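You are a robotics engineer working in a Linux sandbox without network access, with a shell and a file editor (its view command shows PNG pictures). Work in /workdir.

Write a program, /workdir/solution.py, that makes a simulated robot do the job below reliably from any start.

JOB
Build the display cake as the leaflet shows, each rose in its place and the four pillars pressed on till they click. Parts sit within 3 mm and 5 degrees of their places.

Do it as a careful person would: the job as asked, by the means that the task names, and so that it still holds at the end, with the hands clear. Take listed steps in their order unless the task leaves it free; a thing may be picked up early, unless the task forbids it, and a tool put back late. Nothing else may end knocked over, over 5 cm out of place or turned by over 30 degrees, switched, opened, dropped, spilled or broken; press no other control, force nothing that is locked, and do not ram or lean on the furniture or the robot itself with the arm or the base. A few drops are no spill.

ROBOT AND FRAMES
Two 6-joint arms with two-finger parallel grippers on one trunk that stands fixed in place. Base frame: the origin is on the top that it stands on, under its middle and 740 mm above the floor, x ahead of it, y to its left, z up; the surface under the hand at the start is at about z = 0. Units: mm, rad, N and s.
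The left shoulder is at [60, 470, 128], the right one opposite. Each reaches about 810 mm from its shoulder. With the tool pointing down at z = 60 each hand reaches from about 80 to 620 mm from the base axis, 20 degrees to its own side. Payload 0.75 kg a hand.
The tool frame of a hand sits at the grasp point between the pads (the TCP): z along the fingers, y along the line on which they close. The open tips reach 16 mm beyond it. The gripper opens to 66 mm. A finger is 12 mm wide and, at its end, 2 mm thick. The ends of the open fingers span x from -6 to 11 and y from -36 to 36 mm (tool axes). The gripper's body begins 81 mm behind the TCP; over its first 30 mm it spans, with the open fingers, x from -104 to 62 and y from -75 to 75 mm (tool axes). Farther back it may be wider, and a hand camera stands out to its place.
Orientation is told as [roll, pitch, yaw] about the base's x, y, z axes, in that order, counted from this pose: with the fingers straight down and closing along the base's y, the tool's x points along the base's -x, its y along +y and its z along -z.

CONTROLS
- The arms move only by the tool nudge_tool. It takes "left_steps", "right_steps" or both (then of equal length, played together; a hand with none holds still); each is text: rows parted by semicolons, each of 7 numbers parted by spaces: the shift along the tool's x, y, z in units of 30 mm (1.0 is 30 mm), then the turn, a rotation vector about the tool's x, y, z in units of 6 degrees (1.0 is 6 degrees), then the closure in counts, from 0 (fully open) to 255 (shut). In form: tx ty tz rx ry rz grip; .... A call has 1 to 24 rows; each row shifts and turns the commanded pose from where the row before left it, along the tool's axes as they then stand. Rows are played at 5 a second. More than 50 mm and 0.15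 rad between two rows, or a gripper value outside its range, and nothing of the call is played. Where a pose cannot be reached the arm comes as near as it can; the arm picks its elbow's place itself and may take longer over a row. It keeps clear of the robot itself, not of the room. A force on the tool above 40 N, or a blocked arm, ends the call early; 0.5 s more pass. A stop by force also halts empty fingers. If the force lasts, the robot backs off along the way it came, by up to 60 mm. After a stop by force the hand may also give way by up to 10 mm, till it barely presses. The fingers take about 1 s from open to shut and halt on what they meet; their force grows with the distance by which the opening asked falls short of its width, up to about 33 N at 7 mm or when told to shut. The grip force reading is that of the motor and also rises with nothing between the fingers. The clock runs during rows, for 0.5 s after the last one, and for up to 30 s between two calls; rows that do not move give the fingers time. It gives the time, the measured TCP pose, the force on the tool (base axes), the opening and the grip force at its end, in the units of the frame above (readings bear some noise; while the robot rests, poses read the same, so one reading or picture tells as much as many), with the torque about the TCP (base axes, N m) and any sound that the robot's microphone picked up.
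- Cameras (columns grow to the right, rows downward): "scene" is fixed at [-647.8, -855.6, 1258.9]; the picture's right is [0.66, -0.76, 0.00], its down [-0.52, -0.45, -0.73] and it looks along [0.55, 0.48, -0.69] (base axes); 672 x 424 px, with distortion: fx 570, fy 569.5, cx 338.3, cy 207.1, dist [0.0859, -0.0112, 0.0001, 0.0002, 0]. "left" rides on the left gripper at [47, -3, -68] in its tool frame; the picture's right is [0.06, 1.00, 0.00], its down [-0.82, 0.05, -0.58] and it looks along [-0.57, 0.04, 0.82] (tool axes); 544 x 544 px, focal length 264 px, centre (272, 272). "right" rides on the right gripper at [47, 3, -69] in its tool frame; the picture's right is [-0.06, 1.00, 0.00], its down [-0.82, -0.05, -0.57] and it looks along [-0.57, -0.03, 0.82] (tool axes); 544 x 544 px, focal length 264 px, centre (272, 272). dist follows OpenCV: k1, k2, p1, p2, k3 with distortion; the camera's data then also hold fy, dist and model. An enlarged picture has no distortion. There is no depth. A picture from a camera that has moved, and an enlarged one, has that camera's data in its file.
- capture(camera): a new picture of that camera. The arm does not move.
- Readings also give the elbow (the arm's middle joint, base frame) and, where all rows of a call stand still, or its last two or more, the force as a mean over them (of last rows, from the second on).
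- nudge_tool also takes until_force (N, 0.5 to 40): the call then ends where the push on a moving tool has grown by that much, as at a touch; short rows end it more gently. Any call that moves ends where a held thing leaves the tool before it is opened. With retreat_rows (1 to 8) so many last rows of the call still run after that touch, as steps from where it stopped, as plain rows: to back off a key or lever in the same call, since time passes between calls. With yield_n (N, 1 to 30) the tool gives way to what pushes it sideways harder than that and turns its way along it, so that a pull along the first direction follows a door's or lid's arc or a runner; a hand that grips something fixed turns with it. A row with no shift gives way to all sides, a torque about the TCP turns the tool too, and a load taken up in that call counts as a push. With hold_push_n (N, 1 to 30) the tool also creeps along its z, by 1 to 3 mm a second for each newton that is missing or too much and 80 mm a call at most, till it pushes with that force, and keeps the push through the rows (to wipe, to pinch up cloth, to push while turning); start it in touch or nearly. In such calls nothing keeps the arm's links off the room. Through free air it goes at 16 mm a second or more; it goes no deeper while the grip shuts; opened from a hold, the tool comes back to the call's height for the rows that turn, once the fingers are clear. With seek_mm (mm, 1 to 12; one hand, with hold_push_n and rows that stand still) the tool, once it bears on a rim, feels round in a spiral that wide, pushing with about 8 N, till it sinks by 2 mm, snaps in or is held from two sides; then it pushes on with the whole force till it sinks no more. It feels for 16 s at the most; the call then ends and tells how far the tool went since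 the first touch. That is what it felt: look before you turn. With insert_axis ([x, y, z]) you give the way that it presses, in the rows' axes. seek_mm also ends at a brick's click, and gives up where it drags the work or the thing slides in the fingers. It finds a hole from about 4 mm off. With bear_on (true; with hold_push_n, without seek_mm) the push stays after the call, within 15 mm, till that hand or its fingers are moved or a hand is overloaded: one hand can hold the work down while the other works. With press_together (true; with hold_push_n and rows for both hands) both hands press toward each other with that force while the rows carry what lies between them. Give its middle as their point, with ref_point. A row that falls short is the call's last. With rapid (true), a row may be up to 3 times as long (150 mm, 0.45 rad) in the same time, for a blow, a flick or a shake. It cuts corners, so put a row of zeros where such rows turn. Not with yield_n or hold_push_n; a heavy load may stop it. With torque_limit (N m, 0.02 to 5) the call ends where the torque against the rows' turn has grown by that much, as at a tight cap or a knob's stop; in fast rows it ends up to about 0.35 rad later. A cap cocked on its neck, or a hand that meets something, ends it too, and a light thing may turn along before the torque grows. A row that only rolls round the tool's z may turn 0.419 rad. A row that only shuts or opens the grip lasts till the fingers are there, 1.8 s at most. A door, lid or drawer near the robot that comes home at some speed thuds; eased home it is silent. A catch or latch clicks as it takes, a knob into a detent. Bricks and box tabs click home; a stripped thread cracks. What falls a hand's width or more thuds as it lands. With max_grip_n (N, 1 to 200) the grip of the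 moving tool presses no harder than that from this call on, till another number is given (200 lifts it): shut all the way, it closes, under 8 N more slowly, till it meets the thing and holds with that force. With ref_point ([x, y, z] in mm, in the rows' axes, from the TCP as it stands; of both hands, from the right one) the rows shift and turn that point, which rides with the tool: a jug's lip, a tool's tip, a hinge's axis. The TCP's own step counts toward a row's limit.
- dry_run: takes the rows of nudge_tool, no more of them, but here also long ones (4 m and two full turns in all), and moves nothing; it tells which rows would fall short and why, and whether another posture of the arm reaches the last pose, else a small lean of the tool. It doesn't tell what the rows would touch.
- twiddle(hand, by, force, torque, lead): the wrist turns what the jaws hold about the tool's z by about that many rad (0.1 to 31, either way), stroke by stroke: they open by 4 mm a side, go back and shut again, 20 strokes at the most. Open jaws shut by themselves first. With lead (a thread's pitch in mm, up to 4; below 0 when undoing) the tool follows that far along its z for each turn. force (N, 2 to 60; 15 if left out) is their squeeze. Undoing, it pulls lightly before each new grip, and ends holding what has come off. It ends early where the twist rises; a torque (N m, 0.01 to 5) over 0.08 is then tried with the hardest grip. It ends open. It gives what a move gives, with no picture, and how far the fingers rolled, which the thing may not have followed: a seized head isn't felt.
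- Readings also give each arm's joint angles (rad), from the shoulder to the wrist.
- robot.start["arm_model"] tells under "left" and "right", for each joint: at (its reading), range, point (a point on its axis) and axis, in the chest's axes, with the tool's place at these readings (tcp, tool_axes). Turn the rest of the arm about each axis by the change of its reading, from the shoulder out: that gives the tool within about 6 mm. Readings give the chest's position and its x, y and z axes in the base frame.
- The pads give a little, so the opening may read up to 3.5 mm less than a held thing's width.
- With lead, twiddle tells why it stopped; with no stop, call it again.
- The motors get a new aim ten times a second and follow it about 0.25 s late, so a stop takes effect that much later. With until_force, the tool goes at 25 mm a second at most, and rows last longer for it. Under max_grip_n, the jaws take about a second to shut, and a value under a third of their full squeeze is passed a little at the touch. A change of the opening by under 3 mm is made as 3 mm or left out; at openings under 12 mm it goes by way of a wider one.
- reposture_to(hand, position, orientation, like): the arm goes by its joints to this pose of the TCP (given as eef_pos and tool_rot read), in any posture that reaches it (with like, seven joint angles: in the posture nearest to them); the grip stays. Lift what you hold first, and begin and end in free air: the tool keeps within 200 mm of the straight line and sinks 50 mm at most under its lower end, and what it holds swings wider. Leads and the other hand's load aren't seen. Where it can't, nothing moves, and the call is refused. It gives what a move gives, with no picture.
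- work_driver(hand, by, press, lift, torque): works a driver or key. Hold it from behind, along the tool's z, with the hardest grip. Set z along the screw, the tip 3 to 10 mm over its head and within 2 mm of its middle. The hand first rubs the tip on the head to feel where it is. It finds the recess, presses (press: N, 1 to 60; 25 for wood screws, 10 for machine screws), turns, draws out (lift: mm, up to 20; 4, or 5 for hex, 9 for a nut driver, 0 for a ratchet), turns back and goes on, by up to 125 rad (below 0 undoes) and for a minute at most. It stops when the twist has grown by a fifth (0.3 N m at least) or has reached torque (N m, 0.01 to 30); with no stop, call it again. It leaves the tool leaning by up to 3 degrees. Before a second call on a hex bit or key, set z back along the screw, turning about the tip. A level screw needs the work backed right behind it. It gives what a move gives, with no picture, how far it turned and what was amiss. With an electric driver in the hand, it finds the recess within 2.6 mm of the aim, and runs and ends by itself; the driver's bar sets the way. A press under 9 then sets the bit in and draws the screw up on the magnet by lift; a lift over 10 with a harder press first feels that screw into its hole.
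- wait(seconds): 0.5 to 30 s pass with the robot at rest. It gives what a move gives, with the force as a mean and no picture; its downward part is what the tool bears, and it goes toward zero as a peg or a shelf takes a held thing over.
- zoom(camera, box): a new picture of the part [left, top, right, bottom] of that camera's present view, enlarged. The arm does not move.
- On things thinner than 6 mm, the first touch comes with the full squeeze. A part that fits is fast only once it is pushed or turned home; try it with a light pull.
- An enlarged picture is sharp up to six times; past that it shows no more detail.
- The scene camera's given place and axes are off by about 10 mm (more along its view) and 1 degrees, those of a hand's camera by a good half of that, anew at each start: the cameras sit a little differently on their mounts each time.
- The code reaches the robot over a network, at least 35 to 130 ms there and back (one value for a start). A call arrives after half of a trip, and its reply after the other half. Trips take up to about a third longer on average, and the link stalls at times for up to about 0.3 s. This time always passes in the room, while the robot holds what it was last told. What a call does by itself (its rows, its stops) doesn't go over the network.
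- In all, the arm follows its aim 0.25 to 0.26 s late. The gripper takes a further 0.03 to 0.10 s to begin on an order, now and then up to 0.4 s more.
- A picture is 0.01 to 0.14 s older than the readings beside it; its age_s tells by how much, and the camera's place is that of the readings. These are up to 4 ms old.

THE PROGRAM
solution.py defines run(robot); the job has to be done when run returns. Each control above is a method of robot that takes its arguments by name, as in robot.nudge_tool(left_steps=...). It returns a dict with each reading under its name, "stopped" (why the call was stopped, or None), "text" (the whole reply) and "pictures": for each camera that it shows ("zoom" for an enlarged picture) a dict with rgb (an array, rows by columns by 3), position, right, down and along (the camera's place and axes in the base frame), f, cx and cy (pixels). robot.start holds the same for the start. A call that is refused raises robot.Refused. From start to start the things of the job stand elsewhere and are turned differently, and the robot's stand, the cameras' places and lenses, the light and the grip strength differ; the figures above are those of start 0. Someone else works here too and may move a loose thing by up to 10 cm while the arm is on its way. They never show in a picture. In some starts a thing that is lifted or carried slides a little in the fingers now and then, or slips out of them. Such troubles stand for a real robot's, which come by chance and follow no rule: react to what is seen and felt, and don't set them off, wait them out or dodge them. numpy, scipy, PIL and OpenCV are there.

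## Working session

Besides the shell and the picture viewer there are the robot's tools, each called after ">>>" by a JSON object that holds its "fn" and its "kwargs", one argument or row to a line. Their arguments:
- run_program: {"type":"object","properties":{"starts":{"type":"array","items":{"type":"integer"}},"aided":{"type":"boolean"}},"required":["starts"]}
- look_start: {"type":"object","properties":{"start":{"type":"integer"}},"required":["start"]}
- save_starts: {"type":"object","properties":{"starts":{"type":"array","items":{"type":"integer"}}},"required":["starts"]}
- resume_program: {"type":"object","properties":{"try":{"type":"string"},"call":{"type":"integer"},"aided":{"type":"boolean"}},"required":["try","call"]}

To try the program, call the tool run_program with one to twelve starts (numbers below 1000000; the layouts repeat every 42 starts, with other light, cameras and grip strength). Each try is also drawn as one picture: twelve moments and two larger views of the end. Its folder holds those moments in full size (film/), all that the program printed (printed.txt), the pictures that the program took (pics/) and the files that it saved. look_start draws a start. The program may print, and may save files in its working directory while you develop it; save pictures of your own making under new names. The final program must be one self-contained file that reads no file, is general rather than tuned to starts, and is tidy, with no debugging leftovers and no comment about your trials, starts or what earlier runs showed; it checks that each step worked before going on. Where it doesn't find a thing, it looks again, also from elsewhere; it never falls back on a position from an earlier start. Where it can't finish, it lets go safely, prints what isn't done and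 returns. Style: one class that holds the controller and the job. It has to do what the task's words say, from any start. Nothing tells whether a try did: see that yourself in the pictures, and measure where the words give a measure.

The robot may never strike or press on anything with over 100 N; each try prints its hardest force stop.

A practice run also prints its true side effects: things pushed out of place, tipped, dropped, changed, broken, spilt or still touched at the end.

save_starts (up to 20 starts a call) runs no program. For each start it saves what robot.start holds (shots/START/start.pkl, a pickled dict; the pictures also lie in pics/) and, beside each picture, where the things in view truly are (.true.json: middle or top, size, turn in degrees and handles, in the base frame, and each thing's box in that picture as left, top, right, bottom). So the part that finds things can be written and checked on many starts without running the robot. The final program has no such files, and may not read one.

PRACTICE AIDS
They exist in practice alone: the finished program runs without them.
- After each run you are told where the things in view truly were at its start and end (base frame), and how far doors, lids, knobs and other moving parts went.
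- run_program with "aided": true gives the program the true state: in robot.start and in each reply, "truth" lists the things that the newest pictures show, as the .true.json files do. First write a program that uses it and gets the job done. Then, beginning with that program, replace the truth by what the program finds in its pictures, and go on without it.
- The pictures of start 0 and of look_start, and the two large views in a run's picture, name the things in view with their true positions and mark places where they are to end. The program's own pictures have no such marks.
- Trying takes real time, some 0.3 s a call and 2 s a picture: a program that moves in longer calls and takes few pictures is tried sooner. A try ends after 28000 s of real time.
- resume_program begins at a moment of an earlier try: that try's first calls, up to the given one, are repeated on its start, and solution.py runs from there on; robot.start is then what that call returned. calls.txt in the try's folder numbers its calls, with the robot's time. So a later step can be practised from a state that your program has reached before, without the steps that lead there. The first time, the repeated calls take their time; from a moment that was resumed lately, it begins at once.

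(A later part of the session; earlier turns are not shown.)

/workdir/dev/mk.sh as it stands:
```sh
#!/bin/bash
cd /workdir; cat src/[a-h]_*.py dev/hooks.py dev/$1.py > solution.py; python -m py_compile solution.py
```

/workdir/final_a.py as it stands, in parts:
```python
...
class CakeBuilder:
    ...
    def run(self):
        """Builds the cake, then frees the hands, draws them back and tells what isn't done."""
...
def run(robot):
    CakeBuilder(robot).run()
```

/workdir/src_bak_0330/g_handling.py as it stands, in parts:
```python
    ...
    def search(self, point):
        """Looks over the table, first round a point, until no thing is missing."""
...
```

```bash
cd /workdir; sed -n 160,565p solution.py
```

```text
# -------------------------------------------------------------------- shapes
# A shape is a list of convex pieces of one colour each. Its frame has the
# origin under its middle and z up, as the thing stands in the finished cake.


def piece(colour, points, is_round=False, slack=0.0):
    """A convex piece; slack is how far (mm) the real outline strays from it."""
    points = np.asarray(points, float)
    low, high = points.min(0), points.max(0)
    return Record(colour=colour, points=points, middle=(low + high) / 2, half=(high - low) / 2,
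                  is_round=is_round, slack=slack)


def lathe(colour, profile, at=(0.0, 0.0), slack=0.0):
    """A round piece from its profile of (radius, height) pairs."""
    angle = np.arange(64) * 2 * np.pi / 64
    rings = [np.stack([at[0] + r * np.cos(angle), at[1] + r * np.sin(angle), z + 0 * angle], 1) for r, z in profile]
    return piece(colour, np.vstack(rings), True, slack)


def box(colour, xs, ys, zs):
    return piece(colour, list(itertools.product(xs, ys, zs)))


def rose_shape(colour, size):
    """A rose: stem, calyx and head, the last two scaled to its size."""
    def scaled(profile):
        return [(r * size, STEM + z * size) for r, z in profile]
    return [lathe("white", [(2.2, 0), (4.0, 3.1), (4.0, STEM)]),
            lathe("green", scaled([(10.8, 0), (16, 3.25)]), slack=0.1),
            lathe(colour, scaled([(12.9, 3.25), (20.7, 19.7), (14, 24.7), (5, 27)]), slack=1.3)]


def rose_crown(rose):
    """A rose of which only the top of the head, from its widest ring on, is looked for."""
    head = rose[-1]
    radii, heights = length(head.points[:, :2]), head.points[:, Z]
    widest = heights[radii.argmax()]
    return [piece("none", np.vstack([rose[1].points, head.points[heights <= widest]])),
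            piece(head.colour, head.points[heights >= widest], True, head.slack)]


def heart_half(side):
    lobe = [(11.1 + 11.25 * np.cos(a), 50.4 + 11.25 * np.sin(a)) for a in np.arange(-50, 161, 15) * DEG]
    return piece("gold", [(x, side * y, z) for y, z in [(0, 22.5), (0, 50), *lobe] for x in (-6, 6)], slack=0.2)


def finger_shape(opening):
    """The two fingers, in the tool frame."""
    sections = ((17, 6.5, 0, 2), (-60, 30, 7, 26), (-76, 30, 8, 28))
    return [piece("none", [(x, side * (opening / 2 + out), z) for z, half, *outs in sections
                           for x in (-half, half) for out in outs]) for side in (-1, 1)]


STEM, BLOCK_TOP = 16.0, 24.0
TIER_TOP, PLATE_TOP, PLATE_RADIUS, SOCKET_RING = 82.0, 86.0, 67.95, 87.0
PILLAR_HEIGHT, PIN, UPPER_PLATE, TOP_TIER, PLUG = 75.0, 8.0, 4.0, 48.0, 11.0
PEGS = [(x, y) for x in (36.0, -36.0) for y in (36.0, -36.0)]
SOCKETS = [(-SOCKET_RING * np.cos(a * DEG), SOCKET_RING * np.sin(a * DEG)) for a in (38, 0, -38)]
SMALL_ROSES = ("pink rose", "yellow rose", "white rose")

SHAPES = {
    "bottom tier": [lathe("board", [(124.75, 11.1)], slack=0.4),
                    lathe("none", [(114, 12), (114, 23)]),
                    lathe("brown", [(105.05, 23), (105.05, 78.7), (104.6, 80.3), (103.5, 81.4), (101.9, 81.8)]),
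                    lathe("white", [(PLATE_RADIUS, PLATE_TOP)]),
                    lathe("hole", [(4.45, PLATE_TOP + 0.01)])]
    + [lathe("white", [(7.6, TIER_TOP + 0.75)], at) for at in SOCKETS]
    + [lathe("pearl", [(3.95, PLATE_TOP), (3.95, 96), (2.9, 98)], at, slack=0.1) for at in PEGS],
    "red rose": rose_shape("red", 1.0),
    **{kind: rose_shape(kind.split()[0], 0.75) for kind in SMALL_ROSES},
    "pillar": [lathe("white", [(12.5, 0), (12.5, 5), (9, 10.9)]),
               lathe("white", [(9, 10.9), (7.5, 63.8)], slack=0.1),
               lathe("white", [(7.5, 63.8), (11, 69.8), (11, PILLAR_HEIGHT)])],
    "upper plate": [lathe("ivory", [(66.8, PIN), (66.8, PIN + UPPER_PLATE)], slack=0.8),
                    lathe("pearl", [(14.25, PIN + UPPER_PLATE), (14.25, 32), (13, 34)], slack=0.1)]
    + [lathe("ivory", [(2.5, 0), (4, 2), (4, PIN)], at) for at in PEGS],
    "top tier": [lathe("pearl", [(50.6, 0), (52.7, 0.9), (53.6, 3), (52.7, 5.1), (50.6, 6)], slack=0.5),
                 lathe("brown", [(50, 6), (50, 18.2)], slack=0.2),
                 lathe("gold", [(50.4, 18.2), (50.4, 30.3)]),
                 lathe("brown", [(50, 30.3), (50, 44.3), (48.9, 46.9), (46.3, TOP_TIER)]),
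                 lathe("hole", [(15, TOP_TIER + 0.01)], slack=0.5)],
    "topper": [lathe("gold", [(13.3, 0), (14.6, 2), (14.6, PLUG)]),
               lathe("gold", [(20.9, PLUG), (20.9, 13.7), (19.9, 14.7)]),
               lathe("gold", [(5.5, 14.7), (3.5, 26)]), heart_half(1), heart_half(-1)],
    "block": [box("wood", (-28, 28), (-120, 120), (0, BLOCK_TOP))],
    "leaflet": [box("white", (0, 1), (-210, 210), (4, 297)),
                piece("none", [(x, y, z) for x, z in ((1, 4), (1, 297), (240, 122)) for y in (-212, 212)])],
}

LEAFLET_LEAN = 27 * DEG
# The level tops on which a part may come to lie: their heights over each thing's origin, and their radii.
TOPS = {"bottom tier": (TIER_TOP + 2, 110), "upper plate": (PIN + UPPER_PLATE, 70), "top tier": (TOP_TIER, 50),
        "block": (BLOCK_TOP, 120)}

# The loose things: how many there are, their main colour, the tilts (degrees)
# at which they can rest, the usual one first, and the turn about their axis after which they look alike.
LOOSE = {
    "block": Record(count=1, colour="wood", tilts=(0,), period=180),
    "upper plate": Record(count=1, colour="white", tilts=(0, 45), period=0),
    "top tier": Record(count=1, colour="brown", tilts=(0,), period=0),
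    "topper": Record(count=1, colour="gold", tilts=(0, 108), period=180),
    "pillar": Record(count=4, colour="white", tilts=(91, 0, 180), period=0),
    "red rose": Record(count=1, colour="red", tilts=(90, 180, 138, 55, 0), period=0),
    **{kind: Record(count=1, colour=kind.split()[0], tilts=(0, 55, 90, 138, 180), period=0) for kind in SMALL_ROSES},
}
# The least and the most x and y of the room in front of the trunk in which the hands work.
WORK_AREA = np.array([(-50.0, -560.0), (600.0, 560.0)])
# The trunk and the arms' bases, and the room that is kept clear until the table has been seen.
FIXTURES = [lathe("none", [(48, 0), (48, 800)])] + [lathe("none", [(radius, 0), (radius, height)], SHOULDER[hand][:2])
                                                    for hand in HANDS for radius, height in ((111, 36), (80, 160))]
UNKNOWN_TABLE = [box("none", (-100, 700), (-700, 700), (0, 125))]
UNKNOWN_LEAFLET = [box("none", (0, 200), (-700, 700), (0, 310))]


def depth_outside(solid, points):
    """Distance of points (in the shape's frame) from a piece's bounding box or cylinder."""
    offset = abs(points - solid.middle)
    over = offset - solid.half
    if solid.is_round:
        over = np.stack([length(offset[..., :2]) - solid.half[X], over[..., Z]], -1)
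    return length(np.maximum(over, 0)) + np.minimum(over.max(-1), 0)


def shape_balls(shape):
    """Small balls on a shape's corners, to check it for collisions while it is carried."""
    points = np.vstack([p.points[::4 if p.half[X] > 30 else 8 if p.is_round else 1] for p in shape])
    return np.c_[points, np.zeros(len(points))]


def corners(shape):
    return np.vstack([p.points for p in shape])


def middle_of(shape, pose):
    points = corners(shape)
    return carry(pose, [(points.min(0) + points.max(0)) / 2])[0]


def span_of(shape):
    return np.ptp(corners(shape), axis=0).max()


def resting(kind, tilt):
    """Poses in which a thing rests at a tilt on a level surface, with its middle over the origin."""
    shape, pose = SHAPES[kind], turn(Y, tilt * DEG)
    pose = shift(-middle_of(shape, pose)[X], 0, -carry(pose, corners(shape))[:, Z].min()) @ pose
    return turn(Z, np.arange(0, 360 if tilt % 180 else LOOSE[kind].period or 1, 20) * DEG) @ pose


def thing(kind, pose, shape=None, score=1.0, is_sure=True):
    return Record(kind=kind, pose=pose, shape=shape or SHAPES[kind], score=score, is_sure=is_sure)


def merged(things, frame):
    """Things as one shape in a frame."""
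    return [piece(p.colour, carry(inverse(frame) @ item.pose, p.points), p.is_round, p.slack)
            for item in things for p in item.shape]


# --------------------------------------------------------------------- grips

# The room left beside a part by the open fingers, and how high a part is lifted and is held over its seat.
FINGER_ROOM, TIGHT_ROOM, LIFT, HOVER = 8.0, 4.0, 45.0, 28.0
# Leans of the fingers from a part's axis, and turns about it (degrees).
ACROSS = (90, -90, 75, 105, -75, -105, 60, 120, -60, -120, 135, -135, 45, -45)
ALONG = (180, 0, 155, -155, 25, -25)
COARSE, FINE = range(0, 360, 15), range(0, 360, 5)


def grips(width, heights, leans, backs, spins=COARSE, aside=0.0, skews=(0,), room=FINGER_ROOM, is_final=True):
    """A family of ways to hold a part, each with one tool pose (in the part's frame) for each spin about its axis.

    The fingers cross the part's axis at a height, leaning from it with the camera on the lower side, drawn back
    by some mm and rolled by a skew. The first values are preferred. Final grips leave the part free to be fitted.
    """
    height, lean, back, skew = (values[:, None] for values in grid(heights, leans, backs, skews))
    ranks = grid(range(len(heights)), np.minimum(range(len(leans)), 4), range(len(backs)), 12 * np.not_equal(skews, 0))
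    return Record(width=width, opening=min(width + 2 * room, FULL_OPENING), is_final=is_final,
                  costs=0.25 * sum(ranks) + FINGER_ROOM - room,
                  tools=turn(Z, np.array(spins) * DEG) @ shift(0, aside, height) @ turn(Y, -lean * DEG) @ DOWN
                  @ shift(z=-back) @ turn(Z, skew * DEG))


def rose_grips(width, height, backs, size):
    """Ways to shift a rose on the table: by its head, also in tight places and askew, or from end to end."""
    return [grips(width, (height,), ACROSS + ALONG, backs, room=room, is_final=False)
            for room in (FINGER_ROOM, TIGHT_ROOM)] + [
        grips(1.07 * width, (height,), ACROSS, backs[:1], skews=(35, -35), room=7.5, is_final=False),
        grips(size, (size / 2,), (90, -90), backs, FINE, skews=(90, -90), room=6, is_final=False)]


# For each part: the tilts at which it is put down on the table, how deep it goes into its seat, the turn after
# which it fits again, how hard it is squeezed, the elevations from which it is watched, and its grips.
HANDLING = {
    "red rose": Record(rests=(90,), depth=STEM, period=15, squeeze=6, watch=(8, 35), grips=[
        grips(37, (35,), (50, 45, 55, 40, 30, 20), (7,)), *rose_grips(37, 29, (6, 9), 42)]),
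    **{kind: Record(rests=(90, 55, 0), depth=STEM, period=15, squeeze=6, watch=(8, 35), grips=[
        grips(28, (32,), (40, 45, 30, 50, 20), (9,)), *rose_grips(28, 26, (8, 11), 36)]) for kind in SMALL_ROSES},
    "pillar": Record(rests=(91,), depth=12, period=15, squeeze=200, watch=(8, 35), grips=[
        grips(17, (43, 36), (50, 55, 45, 60, 40), (10,)),
        *(grips(17, (36, 27, 48), ACROSS, (10, 13), FINE, room=room, is_final=False)
          for room in (FINGER_ROOM, TIGHT_ROOM)),
        grips(19, (58, 17), ACROSS, (10, 13), FINE, room=TIGHT_ROOM + 1, is_final=False),
        grips(19, (36, 27, 48), ACROSS, (10,), skews=(30, -30), is_final=False)]),
    "upper plate": Record(rests=(0,), depth=PIN, period=90, squeeze=200, watch=(-2, 2), grips=[
        grips(28.5, (28,), (25, 35, 15, 45), (7,))]),
    "top tier": Record(rests=(0,), depth=22, period=15, squeeze=6, watch=(8, 35), grips=[
        grips(40, (TOP_TIER,), (15, 25, 35), (5,), aside=aside) for aside in (30.5, -30.5)]),
    "topper": Record(rests=(0,), depth=PLUG, period=180, squeeze=15, watch=(8, 35), grips=[
        grips(12, (45,), (45, 55, 35, 65, 25), (6,), (90, 270)),
        grips(12, (45,), (0, -25, -45, -65, 90, -90), (6,), (90, 270), is_final=False),
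        grips(44.7, (50.4,), (65, -65, 55, -55, 45, -45, 80, -80, 108, -108, 135, -135), (9, 12), (0, 180),
              is_final=False),
        grips(41.8, (13,), ACROSS, (9, 12), (0, 180), is_final=False)]),
}


# -------------------------------------------------------------------- vision
# A view is a picture (rgb) with the camera's pose (x right, y down, z along),
# its focal length f, its principal point (centre) and a mark on what is hidden.

# Colour: hue, hue tolerance, least and most saturation, least and most value.
COLOURS = {
    "table": (185, 35, 0.22, 1.0, 8, 255),
    "white": (0, 180, 0.0, 0.22, 28, 255),
    "pearl": (35, 180, 0.0, 0.35, 28, 255),
    "ivory": (40, 40, 0.0, 0.4, 22, 255),
    "brown": (8, 24, 0.22, 0.66, 14, 170),
    "red": (354, 16, 0.62, 1.0, 14, 255),
    "pink": (335, 22, 0.22, 0.68, 35, 255),
    "yellow": (55, 20, 0.5, 1.0, 20, 255),
    "gold": (52, 32, 0.3, 1.0, 20, 255),
    "board": (65, 45, 0.25, 1.0, 14, 255),
    "wood": (38, 24, 0.14, 0.68, 40, 255),
    "green": (115, 42, 0.3, 1.0, 10, 200),
    "hole": (0, 180, 0.0, 1.0, 0, 75),
}


def hsv(rgb):
    return cv2.cvtColor(np.ascontiguousarray(rgb, np.float32), cv2.COLOR_RGB2HSV)


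def has_colour(image, colour):
    """Which pixels of an HSV image have the named colour."""
    hue, tolerance, pale, strong, dark, bright = COLOURS[colour]
    h, s, v = np.moveaxis(image, -1, 0)
    if colour in ("gold", "wood"):
        pale = np.where(v > 235, 0.03, pale)
    if colour == "ivory":
        tolerance = np.where(s < 0.22, 180, tolerance)
    return ((abs((h - hue + 180) % 360 - 180) <= tolerance) & (s >= pale) & (s <= strong)
            & (v >= dark) & (v <= bright + (bright == 255) * 99))


def project(view, points):
    """Pixels and depths of points."""
    local = (points - view.pose[:3, 3]) @ view.pose[:3, :3]
    depth = np.maximum(local[..., Z], 2.0)
    return view.centre + view.f * local[..., :2] / depth[..., None], depth


def on_level(view, pixels, height):
    """Where the rays of pixels meet a level plane; rays that miss it end far away."""
    pixels = np.asarray(pixels, float)
    rays = np.concatenate([(pixels - view.centre) / view.f, np.ones_like(pixels[..., :1])], -1) @ view.pose[:3, :3].T
    return view.pose[:3, 3] + rays * (height - view.pose[Z, 3]) / np.minimum(rays[..., Z:], -1e-3)


def sample(image, pixels):
    """Image values at pixels (rows, columns, 2)."""
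    pixels = (pixels - 0.5).astype(np.float32)
    return cv2.remap(image, pixels[..., 0], pixels[..., 1], cv2.INTER_LINEAR, borderMode=cv2.BORDER_REPLICATE)


def lookup(image, pixels):
    rows, columns = image.shape[:2]
    return image[np.clip(pixels[..., 1], 0, rows - 1).astype(int), np.clip(pixels[..., 0], 0, columns - 1).astype(int)]


def covers(shape, eye):
    """For each pair of pieces, whether the first is in front of the second as seen from a point."""
    middles, halves = np.array([p.middle for p in shape]), np.array([p.half for p in shape])
    rise, distance = middles[:, None, Z] - middles[:, Z], length(middles[:, :2] - eye[:2]) - halves[:, X]
    stacked = abs(rise) >= halves[:, None, Z] + halves[:, Z] - 0.5
    tops = middles[:, Z] + halves[:, Z]
    return np.where(stacked, (rise > 0) == (eye[Z] > np.minimum(tops[:, None], tops)), distance[:, None] < distance)


def draw(view, shape, pose):
    """Index of the piece seen at each pixel (-1: none), and each piece's outline points."""
    labels, outlines = np.full(view.rgb.shape[:2], -1), []
    in_front = np.c_[covers(shape, (inverse(pose) @ view.pose)[:3, 3]), np.ones(len(shape), bool)]
    for index, solid in enumerate(shape):
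        pixels, depth = project(view, carry(pose, solid.points))
        pixels = np.clip(pixels, -3e4, 3e4)
        hull = cv2.convexHull(pixels.astype(np.float32), returnPoints=False)[:, 0]
        outlines.append(solid.points[hull])
        low, high = np.clip([pixels.min(0), pixels.max(0) + 1], 0, len(labels)).astype(int)
        window = labels[low[Y]:high[Y], low[X]:high[X]]
        if window.size and depth.max() > 2:
            filled = cv2.fillConvexPoly(np.zeros(window.shape, np.uint8),
                                        np.round((pixels[hull] - low - 0.5) * 16).astype(np.int32), 1, shift=4)
            window[(filled > 0) & in_front[index, window]] = index
    return labels, outlines


def outline_points(view, shape, pose):
    """Points of a shape's visible outline, with outward picture normals and piece indices."""
    labels, outlines = draw(view, shape, pose)
    colours = np.array([p.colour for p in shape] + ["background"])
    found = []
    for index, corners in enumerate(outlines):
        corners = np.vstack([corners, corners[:1]])
        pixels = project(view, carry(pose, corners))[0]
        ends = np.array([pixels[:-1], pixels[1:]])
        in_sight = np.all((ends.max(0) > 0) & (ends.min(0) < len(labels)), 1)
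        way = np.r_[0, np.cumsum(np.minimum(length(ends[1] - ends[0]), len(labels)) * in_sight + 1e-6)]
        count = int(np.clip(way[-1] / 5, 16, 110))
        at = np.interp((np.arange(count) + 0.5) / count * way[-1], way, np.arange(len(way)))
        side, part = at.astype(int), (at % 1)[:, None]
        points = corners[side] * (1 - part) + corners[side + 1] * part
        spots = project(view, carry(pose, points))[0]
        normals = unit(pixels[side + 1] - pixels[side])[:, ::-1] * (1, -1)
        normals *= np.sign(np.sum(normals * (spots - pixels.mean(0)), 1))[:, None]
        outside = lookup(labels, spots + 2.5 * normals)
        keep = ((lookup(labels, spots - 1.5 * normals) == index) & (colours[index] != "none")
                & (colours[outside] != colours[index]) & (colours[outside] != "none")
                & (spots.min(1) > 4) & (spots.max(1) < len(labels) - 4) & ~lookup(view.hidden, spots))
        found.append((points[keep], normals[keep], np.full(keep.sum(), index)))
    return [np.concatenate(column) for column in zip(*found)]


def find_edges(view, shape, pose, reach):
    """Looks for the picture's edges within reach (mm) of a shape's outline."""
    points, normals, pieces = outline_points(view, shape, pose)
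    spots, depth = project(view, carry(pose, points))
    slack = np.array([p.slack for p in shape])[pieces]
    edges = Record(view=view, points=points, normals=normals, pieces=pieces, slack=slack, spots=spots,
                   size=depth / view.f, found=np.zeros(len(points), bool))
    if not len(points):
        return edges
    steps, side = np.arange(-20, 21), 4
    step = np.maximum((reach + slack) / edges.size / 14, 0.5)
    line = spots[:, None] + (steps * step[:, None])[..., None] * normals[:, None]
    along = (normals[:, ::-1] * (1, -1) * step[:, None])[:, None]
    profile = sum(sample(view.rgb, line + k * along) for k in (-1.5, 0, 1.5)) / 3
    tones, inside = hsv(profile), np.zeros(profile.shape[:2], bool)
    for index in set(pieces):
        inside[pieces == index] = has_colour(tones[pieces == index], shape[index].colour)
    soft = np.log(profile + 25)
    change = soft[:, side + 1:1 - side] - soft[:, side - 1:-side - 1]
    contrast = length(change - 0.7 * change.mean(-1, keepdims=True))
    score = (np.minimum(contrast, 0.15 + 0.2 * contrast) * inside[:, :-2 * side]
             * np.where(inside[:, 2 * side:], 0.35, 1) * np.exp(-0.5 * (steps[side:-side] / 14) ** 2))
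    best, rows = score.argmax(1), np.arange(len(points))
    window = profile[rows[:, None], best[:, None] + np.arange(2 * side + 1)] ** 2.2
    span = window[:, :1] - window[:, -1:]
    share = np.clip(np.sum((window - window[:, -1:]) * span, -1) / (np.sum(span ** 2, -1) + 1e-9), 0, 1)
    edges.spots = spots + ((steps[best] + share.sum(1) - 0.5) * step)[:, None] * normals
    edges.found = (score[rows, best] > 0.015) & ~lookup(view.hidden, edges.spots)
    return edges


def edge_gaps(edges, pose):
    """Distances (mm) between a shape's outline and the edges found for it."""
    spots = project(edges.view, carry(pose, edges.points))[0]
    return np.sum((spots - edges.spots) * edges.normals, 1) * edges.size


def fit_pose(views, shape, pose, spread, reaches=(4, 2, 1, 0.6)):
    """Fits a shape's pose to views.

    spread tells how far the pose may be off: along and about the base's axes.
    Returns the pose and the share of its outline that lies on edges.
    """
    middle = shift(*middle_of(shape, pose))
    centred, spread, step = inverse(middle) @ pose, np.asarray(spread, float), np.zeros(6)

    def moved(x):
        return middle @ twist(x * spread) @ centred

    def residuals(x):
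        return np.concatenate([(edge_gaps(e, moved(x)) / n)[e.found] for e, n in zip(edges, noise)])

    for reach in reaches:
        edges = [find_edges(view, shape, moved(step), reach) for view in views]
        noise = [0.2 * reach + 0.3 * e.size + e.slack for e in edges]
        for _ in range(5):
            gaps = residuals(step)
            slopes = np.stack([residuals(step + d) - gaps for d in np.eye(6) * 1e-3], 1) * 1e3
            weighted = slopes.T * (0.3 / (1 + gaps ** 2))
            step = step - np.linalg.solve(weighted @ slopes + np.eye(6), weighted @ gaps + step)
    total = sum(len(e.points) for e in edges)
    return moved(step), np.sum(abs(residuals(step)) < 2) / max(total, 20)


# ------------------------------------------------------------ finding things

# How far a guessed pose may be off, for a thing that rests on a level surface and for one that may not.
ON_SURFACE = (10, 10, 1.0, 0.02, 0.02, 0.4)
LEANING = (10, 10, 6, 0.25, 0.25, 0.4)


def camera_pose(picture):
```

```bash
cd /workdir; cat > dev/x12.py <<'E'
PATIENCE=40; TOUGH=True
def experiment(c):
    c.run()
E
dev/mk.sh x12
```

```text
(no output)
```

>>> {"fn": "run_program", "kwargs": {
  "starts": [38,37,33]
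}}

```text
start 38: the program ran to its end; ended at 1344 s after 995 calls; force stops 0; side effects: none; picture: runs/034_start38/film.png
truly, at the start (base frame, mm): bottom tier middle [244.0, -42.0, 49.0], turned -89.0 degrees; red paste rose middle [63.0, 96.0, 18.0], turned 159.0 degrees; pink paste rose middle [424.0, 13.0, 18.0], turned 153.0 degrees; yellow paste rose middle [313.0, 321.0, 18.0], turned -137.0 degrees; white paste rose middle [64.0, 175.0, 18.0], turned 15.0 degrees; upper plate middle [306.0, -260.0, 17.0], turned -89.0 degrees; top tier middle [389.0, 182.0, 24.0], turned -24.0 degrees; heart topper middle [512.0, 229.0, 31.0], turned 46.0 degrees; cake pillar middle [88.0, -262.0, 11.0], turned 149.0 degrees; cake pillar middle [346.0, -438.0, 11.0], turned 176.0 degrees; cake pillar middle [222.0, -421.0, 11.0], turned -127.0 degrees; cake pillar middle [189.0, -269.0, 11.0], turned -76.0 degrees; flower block middle [220.0, 225.0, 12.0], turned -90.0 degrees; display cake leaflet middle [532.0, -256.0, 133.0], turned -90.0 degrees
truly, at the end (base frame, mm): bottom tier middle [244.0, -45.0, 49.0], turned -88.0 degrees; red paste rose middle [244.0, -45.0, 92.0], turned -28.0 degrees; pink paste rose middle [175.0, 8.0, 84.0], turned -136.0 degrees; yellow paste rose middle [157.0, -47.0, 84.0], turned 80.0 degrees; white paste rose middle [177.0, -100.0, 84.0], turned 31.0 degrees; upper plate middle [244.0, -45.0, 170.0], turned 2.0 degrees; top tier middle [244.0, -45.0, 189.0], turned -83.0 degrees; heart topper middle [244.0, -45.0, 232.0], turned -87.0 degrees; cake pillar middle [207.0, -10.0, 124.0], turned -91.0 degrees; cake pillar middle [209.0, -82.0, 124.0], turned -75.0 degrees; cake pillar middle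 [281.0, -80.0, 124.0], turned -5.0 degrees; cake pillar middle [279.0, -8.0, 124.0], turned -26.0 degrees; display cake leaflet middle [532.0, -256.0, 133.0], turned -90.0 degrees; flower block middle [220.0, 225.0, 12.0], turned -90.0 degrees
The cake is built.

start 37: the program ran to its end; ended at 1357 s after 1032 calls; force stops 0; side effects: none; picture: runs/034_start37/film.png
truly, at the start (base frame, mm): bottom tier middle [265.0, -8.0, 49.0], turned -93.0 degrees; red paste rose middle [96.0, 276.0, 18.0], turned -102.0 degrees; pink paste rose middle [134.0, 209.0, 18.0], turned 104.0 degrees; yellow paste rose middle [197.0, 353.0, 18.0], turned 27.0 degrees; white paste rose middle [343.0, 370.0, 18.0], turned 141.0 degrees; upper plate middle [44.0, -248.0, 17.0], turned -75.0 degrees; top tier middle [461.0, 124.0, 24.0], turned -90.0 degrees; heart topper middle [359.0, 272.0, 31.0], turned 34.0 degrees; cake pillar middle [431.0, -270.0, 11.0], turned -93.0 degrees; cake pillar middle [288.0, -228.0, 11.0], turned -133.0 degrees; cake pillar middle [69.0, -110.0, 11.0], turned -59.0 degrees; cake pillar middle [205.0, -277.0, 11.0], turned 126.0 degrees; flower block middle [270.0, 275.0, 12.0], turned -90.0 degrees; display cake leaflet middle [580.0, -264.0, 133.0], turned -89.0 degrees
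truly, at the end (base frame, mm): bottom tier middle [264.0, -11.0, 49.0], turned -94.0 degrees; red paste rose middle [264.0, -11.0, 92.0], turned -34.0 degrees; pink paste rose middle [199.0, 47.0, 84.0], turned -172.0 degrees; yellow paste rose middle [178.0, -5.0, 84.0], turned 116.0 degrees; white paste rose middle [192.0, -60.0, 84.0], turned 66.0 degrees; upper plate middle [264.0, -12.0, 170.0], turned 176.0 degrees; top tier middle [265.0, -11.0, 189.0], turned -109.0 degrees; heart topper middle [265.0, -11.0, 232.0], turned 86.0 degrees; cake pillar middle [302.0, 23.0, 124.0], turned -94.0 degrees; cake pillar middle [298.0, -49.0, 124.0], turned -113.0 degrees; cake pillar middle [230.0, 27.0, 124.0], turned -81.0 degrees; cake pillar middle [226.0, -45.0, 124.0], turned -54.0 degrees; display cake leaflet middle [580.0, -264.0, 133.0], turned -89.0 degrees; flower block middle [270.0, 275.0, 12.0], turned -90.0 degrees
The cake is built.

start 33: the program ran to its end; ended at 1237 s after 965 calls; force stops 0; side effects: none; picture: runs/034_start33/film.png
truly, at the start (base frame, mm): bottom tier middle [317.0, -80.0, 49.0], turned 4.0 degrees; red paste rose middle [403.0, 217.0, 22.0], turned -91.0 degrees; pink paste rose middle [600.0, 122.0, 18.0], turned 76.0 degrees; yellow paste rose middle [509.0, 343.0, 18.0], turned -69.0 degrees; white paste rose middle [92.0, 304.0, 18.0], turned 121.0 degrees; upper plate middle [427.0, -324.0, 17.0], turned -15.0 degrees; top tier middle [428.0, 148.0, 24.0], turned -91.0 degrees; heart topper middle [165.0, 174.0, 31.0], turned 146.0 degrees; cake pillar middle [442.0, -492.0, 11.0], turned 94.0 degrees; cake pillar middle [155.0, -316.0, 11.0], turned -24.0 degrees; cake pillar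 middle [370.0, -516.0, 11.0], turned -38.0 degrees; cake pillar middle [293.0, -335.0, 11.0], turned -96.0 degrees; flower block middle [320.0, 225.0, 12.0], turned -90.0 degrees; display cake leaflet middle [622.0, -296.0, 133.0], turned -90.0 degrees
truly, at the end (base frame, mm): bottom tier middle [315.0, -83.0, 49.0], turned 4.0 degrees; red paste rose middle [316.0, -83.0, 92.0], turned -118.0 degrees; pink paste rose middle [267.0, -155.0, 84.0], turned 18.0 degrees; yellow paste rose middle [322.0, -170.0, 84.0], turned -177.0 degrees; white paste rose middle [374.0, -148.0, 84.0], turned -127.0 degrees; upper plate middle [315.0, -83.0, 170.0], turned 94.0 degrees; top tier middle [315.0, -82.0, 189.0], turned -116.0 degrees; heart topper middle [315.0, -83.0, 232.0], turned 5.0 degrees; cake pillar middle [282.0, -121.0, 124.0], turned -84.0 degrees; cake pillar middle [354.0, -116.0, 124.0], turned -41.0 degrees; cake pillar middle [277.0, -50.0, 124.0], turned -73.0 degrees; flower block middle [320.0, 225.0, 12.0], turned -90.0 degrees; display cake leaflet middle [622.0, -296.0, 133.0], turned -90.0 degrees
The cake is built.
```

```bash
cd /workdir; cp final_a.py solution.py; sed -n 832,872p solution.py; sed -n 1098,1146p solution.py; sed -n 1366,1450p solution.py; cat runs/033_start38/pics/367_zoom.json; echo; sed -n '/===== pink/,/add pink/p' runs/034_start38/log.txt | cut -c1-220; grep -h "over cake" -B1 runs/034_start3*/log.txt | wc -l
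```

```text
class CakeBuilder:
    """Drives the two arms and builds the cake."""

    def __init__(self, robot):
        self.robot = robot
        self.random = np.random.default_rng(0)
        # The latest readings, and how many clicks and stops by force there have been.
        self.joints, self.opening, self.force, self.clicks, self.knocks = {}, {}, {}, 0, 0
        self.note(robot.start)
        # What each arm was last told, how far that has to lead the readings, and what the hand holds.
        self.command, self.closure = dict(self.joints), dict.fromkeys(HANDS, 0)
        self.trim = {hand: np.zeros(6) for hand in HANDS}
        self.held = dict.fromkeys(HANDS)
        # The postures that an arm is about to take, and the tool poses that have failed with the present part.
        self.claim, self.barred = dict.fromkeys(HANDS), {hand: [] for hand in HANDS}
        # The arms' errors, how badly the views of the cake disagree with them, and the hands' cameras.
        self.errors, self.misfit = {hand: np.zeros(17) for hand in HANDS}, 0.0
        self.lens = {hand: robot.start["pictures"][hand] for hand in HANDS}
        self.mount = {hand: inverse(arm_links(hand, self.joints[hand])[2]) @ camera_pose(self.lens[hand])
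                      for hand in HANDS}
        self.balance = {hand: np.ones(3, np.float32) for hand in HANDS}
        # All that is known of the room, what of it belongs to the cake, and where a search begins.
        self.table = WORK_AREA
        self.things = [thing("fixtures", np.eye(4), FIXTURES), thing("unknown", np.eye(4), UNKNOWN_TABLE),
                       thing("unknown", shift(x=395) @ turn(Y, LEAFLET_LEAN), UNKNOWN_LEAFLET)]
        self.cake, self.built, self.last_point = None, [], np.array([140.0, 0.0, 0.0])

    # --- the arms as read and as they truly stand

    def note(self, reply):
        """Takes in the readings of a reply."""
        for hand in HANDS:
            tool = shift(*reply[hand + "_eef_pos"])
            tool[:3, :3] = Rotation.from_euler("xyz", reply[hand + "_tool_rot"]).as_matrix()
            self.joints[hand] = arm_joints(hand, tool @ DOWN)
            self.opening[hand] = reply[hand + "_opening"]
            self.force[hand] = np.array(reply[hand + "_contact_force"], float)
        self.reply, self.is_moving = reply, True
        self.clicks += any(sound in reply["text"] for sound in ("snap", "click"))
        self.knocks += "passed its limit" in reply["text"]


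    # --- pictures

    def look(self, hand, point=None, width=None):
        """A view from a hand's camera: all of it, or enlarged to width (mm) round a point."""
        if self.is_moving:
            self.rest(0.7)
        lens, pose = self.lens[hand], self.tool(hand) @ self.eye(hand)
        size = len(lens["rgb"])
        pixel, half = (0, 0), size // 2
        if point is not None:
            camera = Record(pose=pose, f=lens["f"], centre=np.array([lens["cx"], lens["cy"]]))
            pixel, depth = project(camera, point)
            half = int(np.clip(width / 2 * camera.f / depth, 46, half))
        u, v = (int(p) for p in np.clip(pixel, half, size - half))
        picture = self.robot.zoom(camera=hand, box=[u - half, v - half, u + half, v + half])["pictures"]["zoom"]
        return Record(hand=hand, joints=dict(self.joints), openings=dict(self.opening), pose=pose, f=picture["f"],
                      centre=np.array([picture["cx"], picture["cy"]]), rgb=picture["rgb"] * self.balance[hand])

    def mask(self, view, point=None, skip=()):
        """The view with a mark on what the arms and the known things hide of a point, or else on all they cover."""
        hidden = np.zeros(view.rgb.shape[:2], np.uint8)
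        eye, bodies = view.pose[:3, 3], []
        for hand in HANDS:
            centres, radii = self.balls(hand, view.joints[hand])
            pixels, depths = project(view, centres)
            seen = (depths > 1.2 * radii + 4) & (radii > 12) & (abs(pixels).max(1) < 2e4)
            if point is not None:
                seen &= length(centres - eye) - radii < length(point - eye) + 5
            sizes = radii * view.f * length(centres - eye) / depths ** 2
            for pixel, size in zip(pixels[seen], sizes[seen]):
                cv2.circle(hidden, tuple(int(p) for p in pixel), int(size), 1, -1)
            tool, held = self.tool(hand, view.joints[hand]), self.held[hand]
            bodies.append((finger_shape(view.openings[hand] - 1), tool))
            if held and not among(held, skip):
                bodies.append((held.shape, tool @ held.pose))
        for item in self.things:
            if among(item, skip):
                continue
            shape = item.shape
            if point is not None:
                way = carry(inverse(item.pose), [point, point + unit(eye - point)])
                shape = [p for p in shape if np.diff(depth_outside(p, way))[0] < 0]
            bodies += [(shape, item.pose)] if shape else []
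        for shape, pose in bodies:
            hidden[draw(view, shape, pose)[0] >= 0] = 1
        return Record(**{**vars(view), "hidden": cv2.dilate(hidden, np.ones((5, 5), np.uint8)) > 0})

    def aims(self, hand, point, distance, elevation, azimuth, roll, pitch):
    def near_hand(self, point):
        return "left" if point[Y] > -40 else "right"

    def inspect(self, item):
        """Looks closely at a loose thing from two sides and finds it afresh; None if it isn't there."""
        point, level = middle_of(item.shape, item.pose), carry(item.pose, corners(item.shape))[:, Z].min()
        hand, views = self.near_hand(point), []
        self.park(OTHER[hand])
        for elevation in ((68, 86), (38, 54)):
            across = azimuth_of(point - views[0].pose[:3, 3]) if views else None
            if self.take_viewpoint(hand, point, (200, 250), elevation, across=across, clear=30, skip=[item]):
                views.append(self.look(hand, point, 200 + span_of(item.shape) / 2))
        self.forget([item])
        if level < 30:
            self.review(views)
        weak = [other for other in self.loose(item.kind) if other.score < 0.7 and self.showing(views, other)]
        self.forget(weak)
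        if self.missing(item.kind):
            points = [np.r_[point[:2], level + rise] for rise in (0, 12, 24)]
            self.adopt(weak + self.spot_near(views, item.kind, points))
        ways = [(length(middle_of(other.shape, other.pose) - point), other) for other in self.loose(item.kind)]
        found = min(ways + [(30, None)], key=lambda way: way[0])[1]
        if found:
            found.is_sure = True
        return found

    def search_table(self, point):
        """Looks over the table, first round a point, until no thing is missing."""
        places = [(x, y) for x in (140, 300, 480) for y in (-440, -220, 0, 220, 420)]
        for x, y in [point[:2]] + sorted(places, key=lambda place: length(place - point[:2])):
            if not any(self.missing(kind) for kind in LOOSE):
                break
            hand = self.near_hand((x, y))
            self.park(OTHER[hand])
            view = self.overview(hand, x, y)
            if view:
                self.review([view])

    def take_stock(self):
        """Searches the table for missing things and has a closer look at doubtful ones."""
        for _ in range(12):
            self.search_table(self.last_point)
            doubtful = [item for item in self.loose() if not item.is_sure]
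            if not doubtful:
                break
            self.inspect(doubtful[0])

    def search_on(self, kind, bases, points):
        """Looks for a missing part on top of some things that stand together, and at some points over them."""
        spots, views = np.stack(grid(*[np.arange(-3, 4) * span_of(SHAPES[kind]) * 0.9] * 2, [0]), 1), []
        for item in filter(lambda item: item.kind in TOPS, bases):
            height, radius = TOPS[item.kind]
            points = points + list(carry(item.pose, spots[length(spots) < radius] + (0, 0, height)))
        middle = np.r_[bases[0].pose[:2, 3], np.max(points, 0)[Z]]
        for hand in HANDS if bases is self.built else [self.near_hand(middle)] * 2:
            self.park(OTHER[hand])
            for elevation in ((60, 80), (30, 45)):
                if self.take_viewpoint(hand, middle, (260, 320), elevation, clear=80, skip=bases):
                    views.append(self.look(hand, middle, 340))
        self.adopt(self.spot_in_block(views, kind) or self.spot_near(views, kind, points))

    def locate(self, kind, seat):
        """The loose part of a kind that is easiest to bring to a seat, freshly measured, or None."""
        if self.missing(kind) and length((self.last_point - self.cake.pose[:3, 3])[:2]) < 170:
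            self.search_on(kind, self.built, [seat[:3, 3]])
        self.take_stock()
        for bases, points in [(self.built, [seat[:3, 3]])] + [([item], []) for item in self.loose(*TOPS)]:
            if self.missing(kind):
                self.search_on(kind, bases, points)
        items = self.loose(kind)
        if len(items) > 1:
            moves = [self.direct_move(item, item.pose, seat) for item in items]
            items = [items[np.argmin([(move.cost if move else 50) - (item.pose[Z, 3] > 50) * 100
                                      for item, move in zip(items, moves)])]]
        if not items:
            return None
        self.last_point = items[0].pose[:3, 3]
        item = self.inspect(items[0])
        if item:
            self.take_stock()
        return item if among(item, self.things) else None

    # --- choosing a grip

    def grip_costs(self, hand, tools, opening, lift, skip=(), least=1.5):
{"position": [369.7, 150.6, 148.7], "right": [0.6053, -0.7293, -0.3189], "down": [-0.0536, -0.437, 0.8978], "along": [-0.7942, -0.5263, -0.3036], "f": 866.3, "cx": 265.4, "cy": 196.6, "age_s": 0.081}
[259 449 v64] ===== pink rose
[267 464 v66]   found pink rose [427.6  12.6   0.3] tilt 0.3 az 72 head 6.1
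[267 464 v66] inspect [427.6  12.6   0.3] tilt 0.3 az 72 head 6.1 
[271 472 v66] plan ('right', True, 28.0, 44.0, 2.1, 'grip', '[-2.2 -3.9 39.8] tilt 150.0 az 60 head -120.0', 'target', '[177.3   9.5  66.8] tilt 0.0 az -126 head 76.5') 
[280 484 v67] pick (True, 26.7, 6.3) 
[282 486 v68] in hand True 0.94 moved [-0.1  0.2 -0.4 -0.9  0.7 -0.8] open 26.7
[282 486 v68] turn changed 75
[287 494 v69] in hand True 0.95 moved [-0.3 -0.4  0.3 -0.   0.2  0.2] open 26.7
[292 499 v72] over cake q=0.87 at [ 2.4  0.3 50.1] lean [-0.4 -1. ] head 75.1 surprise [-0.3 -0.2  0.4  0.4 -0.3  0.1] cake moved [ 0.1 -0.1 -0. ]
[292 499 v72] watch ('left', 'right') 
[296 502 v74] over cake q=0.89 at [ 1.  -0.3 30.6] lean [-1.  -0.9] head 75.0 surprise [ 0.2  0.  -0.1 -0.2 -0.2 -0.1] cake moved [-0. -0.  0.]
[301 506 v76] over cake q=0.88 at [ 0.6  0.2 21.8] lean [ 0.  -0.1] head 75.0 surprise [-0.   0.   0.1  0.5  0.1 -0.1] cake moved [ 0.   0.2 -0. ]
[312 516 v76] lower (0.7, array([ 0.6, -0.4,  0.7, -0.1, -0.1, -0.1]), array([-2.7, -4.6, -0.2])) 
[315 518 v78] over cake q=0.74 at [0.7 0.4 0.8] lean [-0.1  0.1] head 74.9 surprise [-0.2 -0.2  0.2 -0.   0.1  0. ] cake moved [-0. -0.  0.]
[315 518 v78] insert True 
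[315 518 v78] fit_part ('left', 'right') 
[320 522 v80] over cake q=0.86 at [0.7 0.9 0.1] lean [-0.3 -0.9] head 74.9 surprise [ 0.4  0.1 -0.7  0.  -1.  -0.1] cake moved [-0.1 -0.2 -0.1]
[320 522 v80] add pink rose True
359
```

```bash
cd /workdir; python3 - <<'E'
import glob,re,numpy as np,collections
# after-release measurements in all logged runs
rows=collections.defaultdict(list)
for f in sorted(glob.glob('runs/0[23][0-9]_start*/log.txt')):
    L=open(f).read().split('\n'); kind=None
    for i,l in enumerate(L):
        if '=====' in l: kind=l.split('===== ')[1]
        if "fit_part (" in l or "fit_part [" in l:
            for j in range(i+1,min(i+5,len(L))):
                m=re.search(r'over cake q=([\d.]+) at \[(.*?)\] lean \[(.*?)\]',L[j])
                if m:
                    at=np.array(m[2].split(),float); le=np.array(m[3].split(),float)
                    ok=any('add %s True'%kind in x for x in L[j+1:j+2])
                    rows[kind].append((float(m[1]),np.linalg.norm(at),np.linalg.norm(le),ok,f.split('/')[1],at,le)); break
for k,r in rows.items():
    a=np.array([x[:4] for x in r],float)
    print(k,len(a),'rejected',int((a[:,3]==0).sum()),'q pct',np.percentile(a[:,0],[0,5,50]).round(2),'off',np.percentile(a[:,1],[50,95,100]).round(1),'lean',np.percentile(a[:,2],[50,95,100]).round(1))
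    for x in r:
        if not x[3]: print('    ',x[4],x[0],x[5],x[6])
E
```

```text
red rose 76 rejected 0 q pct [0.7  0.75 0.85] off [0.6 1.1 1.8] lean [0.7 1.8 2.3]
pink rose 84 rejected 8 q pct [0.76 0.79 0.86] off [0.8 2.  3.4] lean [0.8 3.9 7.1]
     020_start3 0.77 [-0.5 -1.9  0.6] [0.4 3.6]
     022_start7 0.9 [ 0.8 -1.5  0.4] [-1.2  3.3]
     023_start13 0.82 [2.6 2.  0.7] [-4.  -4.6]
     023_start13 0.8 [2.4 1.6 0.8] [-4.  -3.8]
     023_start13 0.82 [2.2 1.1 0.9] [-5.1 -5. ]
     023_start13 0.79 [2.7 1.  1.1] [-5.2 -3.9]
     027_start44 0.89 [ 1.  -1.2  0.2] [-0.9  3.8]
     027_start46 0.76 [1.1 1.4 0.8] [-3.1 -2.2]
yellow rose 82 rejected 9 q pct [0.76 0.78 0.84] off [0.8 2.2 3.8] lean [1.2 4.6 7.3]
     026_start14 0.85 [-0.4 -0.8  0.5] [0.5 4.5]
     026_start14 0.78 [0.3 2.3 0.1] [ 1.1 -4.5]
     027_start49 0.86 [ 1.6 -3.4  0.8] [-2.3  6.9]
     027_start49 0.92 [2.  1.  0.2] [-3.3 -2.1]
     027_start49 0.83 [-0.5  0.9  0.2] [ 1.3 -3.4]
     027_start49 0.8 [-0.6  2.   0.2] [ 1.4 -4.7]
     032_start49 0.8 [ 0.7 -2.2  0.6] [-1.2  4.7]
     032_start49 0.88 [-1.   1.6  0.4] [ 1.5 -3.3]
     034_start37 0.79 [ 0.6 -2.5  0.7] [-1.1  6. ]
white rose 74 rejected 2 q pct [0.68 0.73 0.8 ] off [0.8 1.6 5.1] lean [0.9 2.1 3.8]
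     020_start0 0.87 [ 2.3 -4.6  0.1] [ 0.4 -1.2]
     028_start60 0.79 [0.4 1.2 0.6] [-1.1 -3.6]
pillar 284 rejected 0 q pct [0.44 0.64 0.84] off [0.5 1.1 4. ] lean [0.2 1.2 2.1]
upper plate 91 rejected 30 q pct [0.67 0.78 0.83] off [0.8 1.3 2.6] lean [0.1 0.3 0.5]
     020_start1 0.67 [ 0.1 -0.1  1.1] [0.2 0.5]
     020_start1 0.78 [0.3 0.3 0.6] [ 0.1 -0.1]
     020_start1 0.83 [-2.   0.9  0.3] [ 0.1 -0. ]
     020_start1 0.82 [0.2 0.1 0.5] [ 0.1 -0.1]
     020_start1 0.83 [ 0.3 -0.   0.4] [ 0.1 -0.1]
     020_start1 0.82 [-0.1  0.7  0.6] [ 0.1 -0.1]
     020_start1 0.82 [0.2 0.1 0.6] [ 0.1 -0.1]
     020_start1 0.75 [ 0.2 -0.1  0.8] [0.1 0.2]
     020_start13 0.8 [ 0.9 -2.4  0.4] [-0.1 -0.2]
     020_start13 0.77 [0.8 0.8 0.5] [-0.1 -0.1]
     020_start13 0.82 [0.5 0.3 0.6] [ 0.1 -0.1]
     020_start13 0.83 [-0.7  0.3  0.7] [ 0.2 -0.1]
     020_start13 0.83 [-0.9  1.   0.6] [ 0.1 -0.1]
     020_start13 0.8 [0.7 0.7 0.6] [ 0.1 -0. ]
     020_start3 0.86 [-0.6 -0.5  0.5] [ 0.1 -0.1]
     020_start3 0.88 [-0.3 -0.3  0.6] [ 0.2 -0. ]
     020_start3 0.88 [-0.3 -0.5  0.7] [0.1 0. ]
     020_start3 0.82 [-0.  -0.   0.5] [0.1 0.1]
     020_start3 0.87 [-0.9  0.3  0.6] [0.2 0. ]
     020_start3 0.84 [-0.2 -0.1  0.6] [0.1 0. ]
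     020_start3 0.84 [-0.1 -0.1  0.5] [ 0.1 -0. ]
     020_start3 0.81 [ 0.3 -0.6  0.5] [ 0.1 -0.1]
     020_start5 0.83 [0.6 0.  0.7] [0.2 0. ]
     020_start5 0.82 [-0.3 -0.3  0.7] [0.3 0. ]
     020_start5 0.86 [ 0.8 -0.3  0.7] [ 0.3 -0. ]
     020_start5 0.82 [-0.5 -0.6  0.5] [ 0.2 -0. ]
     020_start5 0.82 [-0.4  0.8  0.7] [0.2 0. ]
     020_start5 0.83 [-0.   1.   0.6] [ 0.3 -0. ]
     020_start5 0.84 [0.1 0.8 0.6] [ 0.2 -0. ]
     020_start5 0.82 [ 1.4 -1.2  0.5] [ 0.2 -0. ]
top tier 60 rejected 0 q pct [0.77 0.81 0.87] off [0.7 1.4 1.7] lean [0.1 0.2 0.5]
topper 60 rejected 1 q pct [0.73 0.81 0.85] off [0.6 1.  1. ] lean [0.2 0.5 0.7]
     032_start70 0.87 [-0.6 -0.1  0.4] [0.1 0.1]
```

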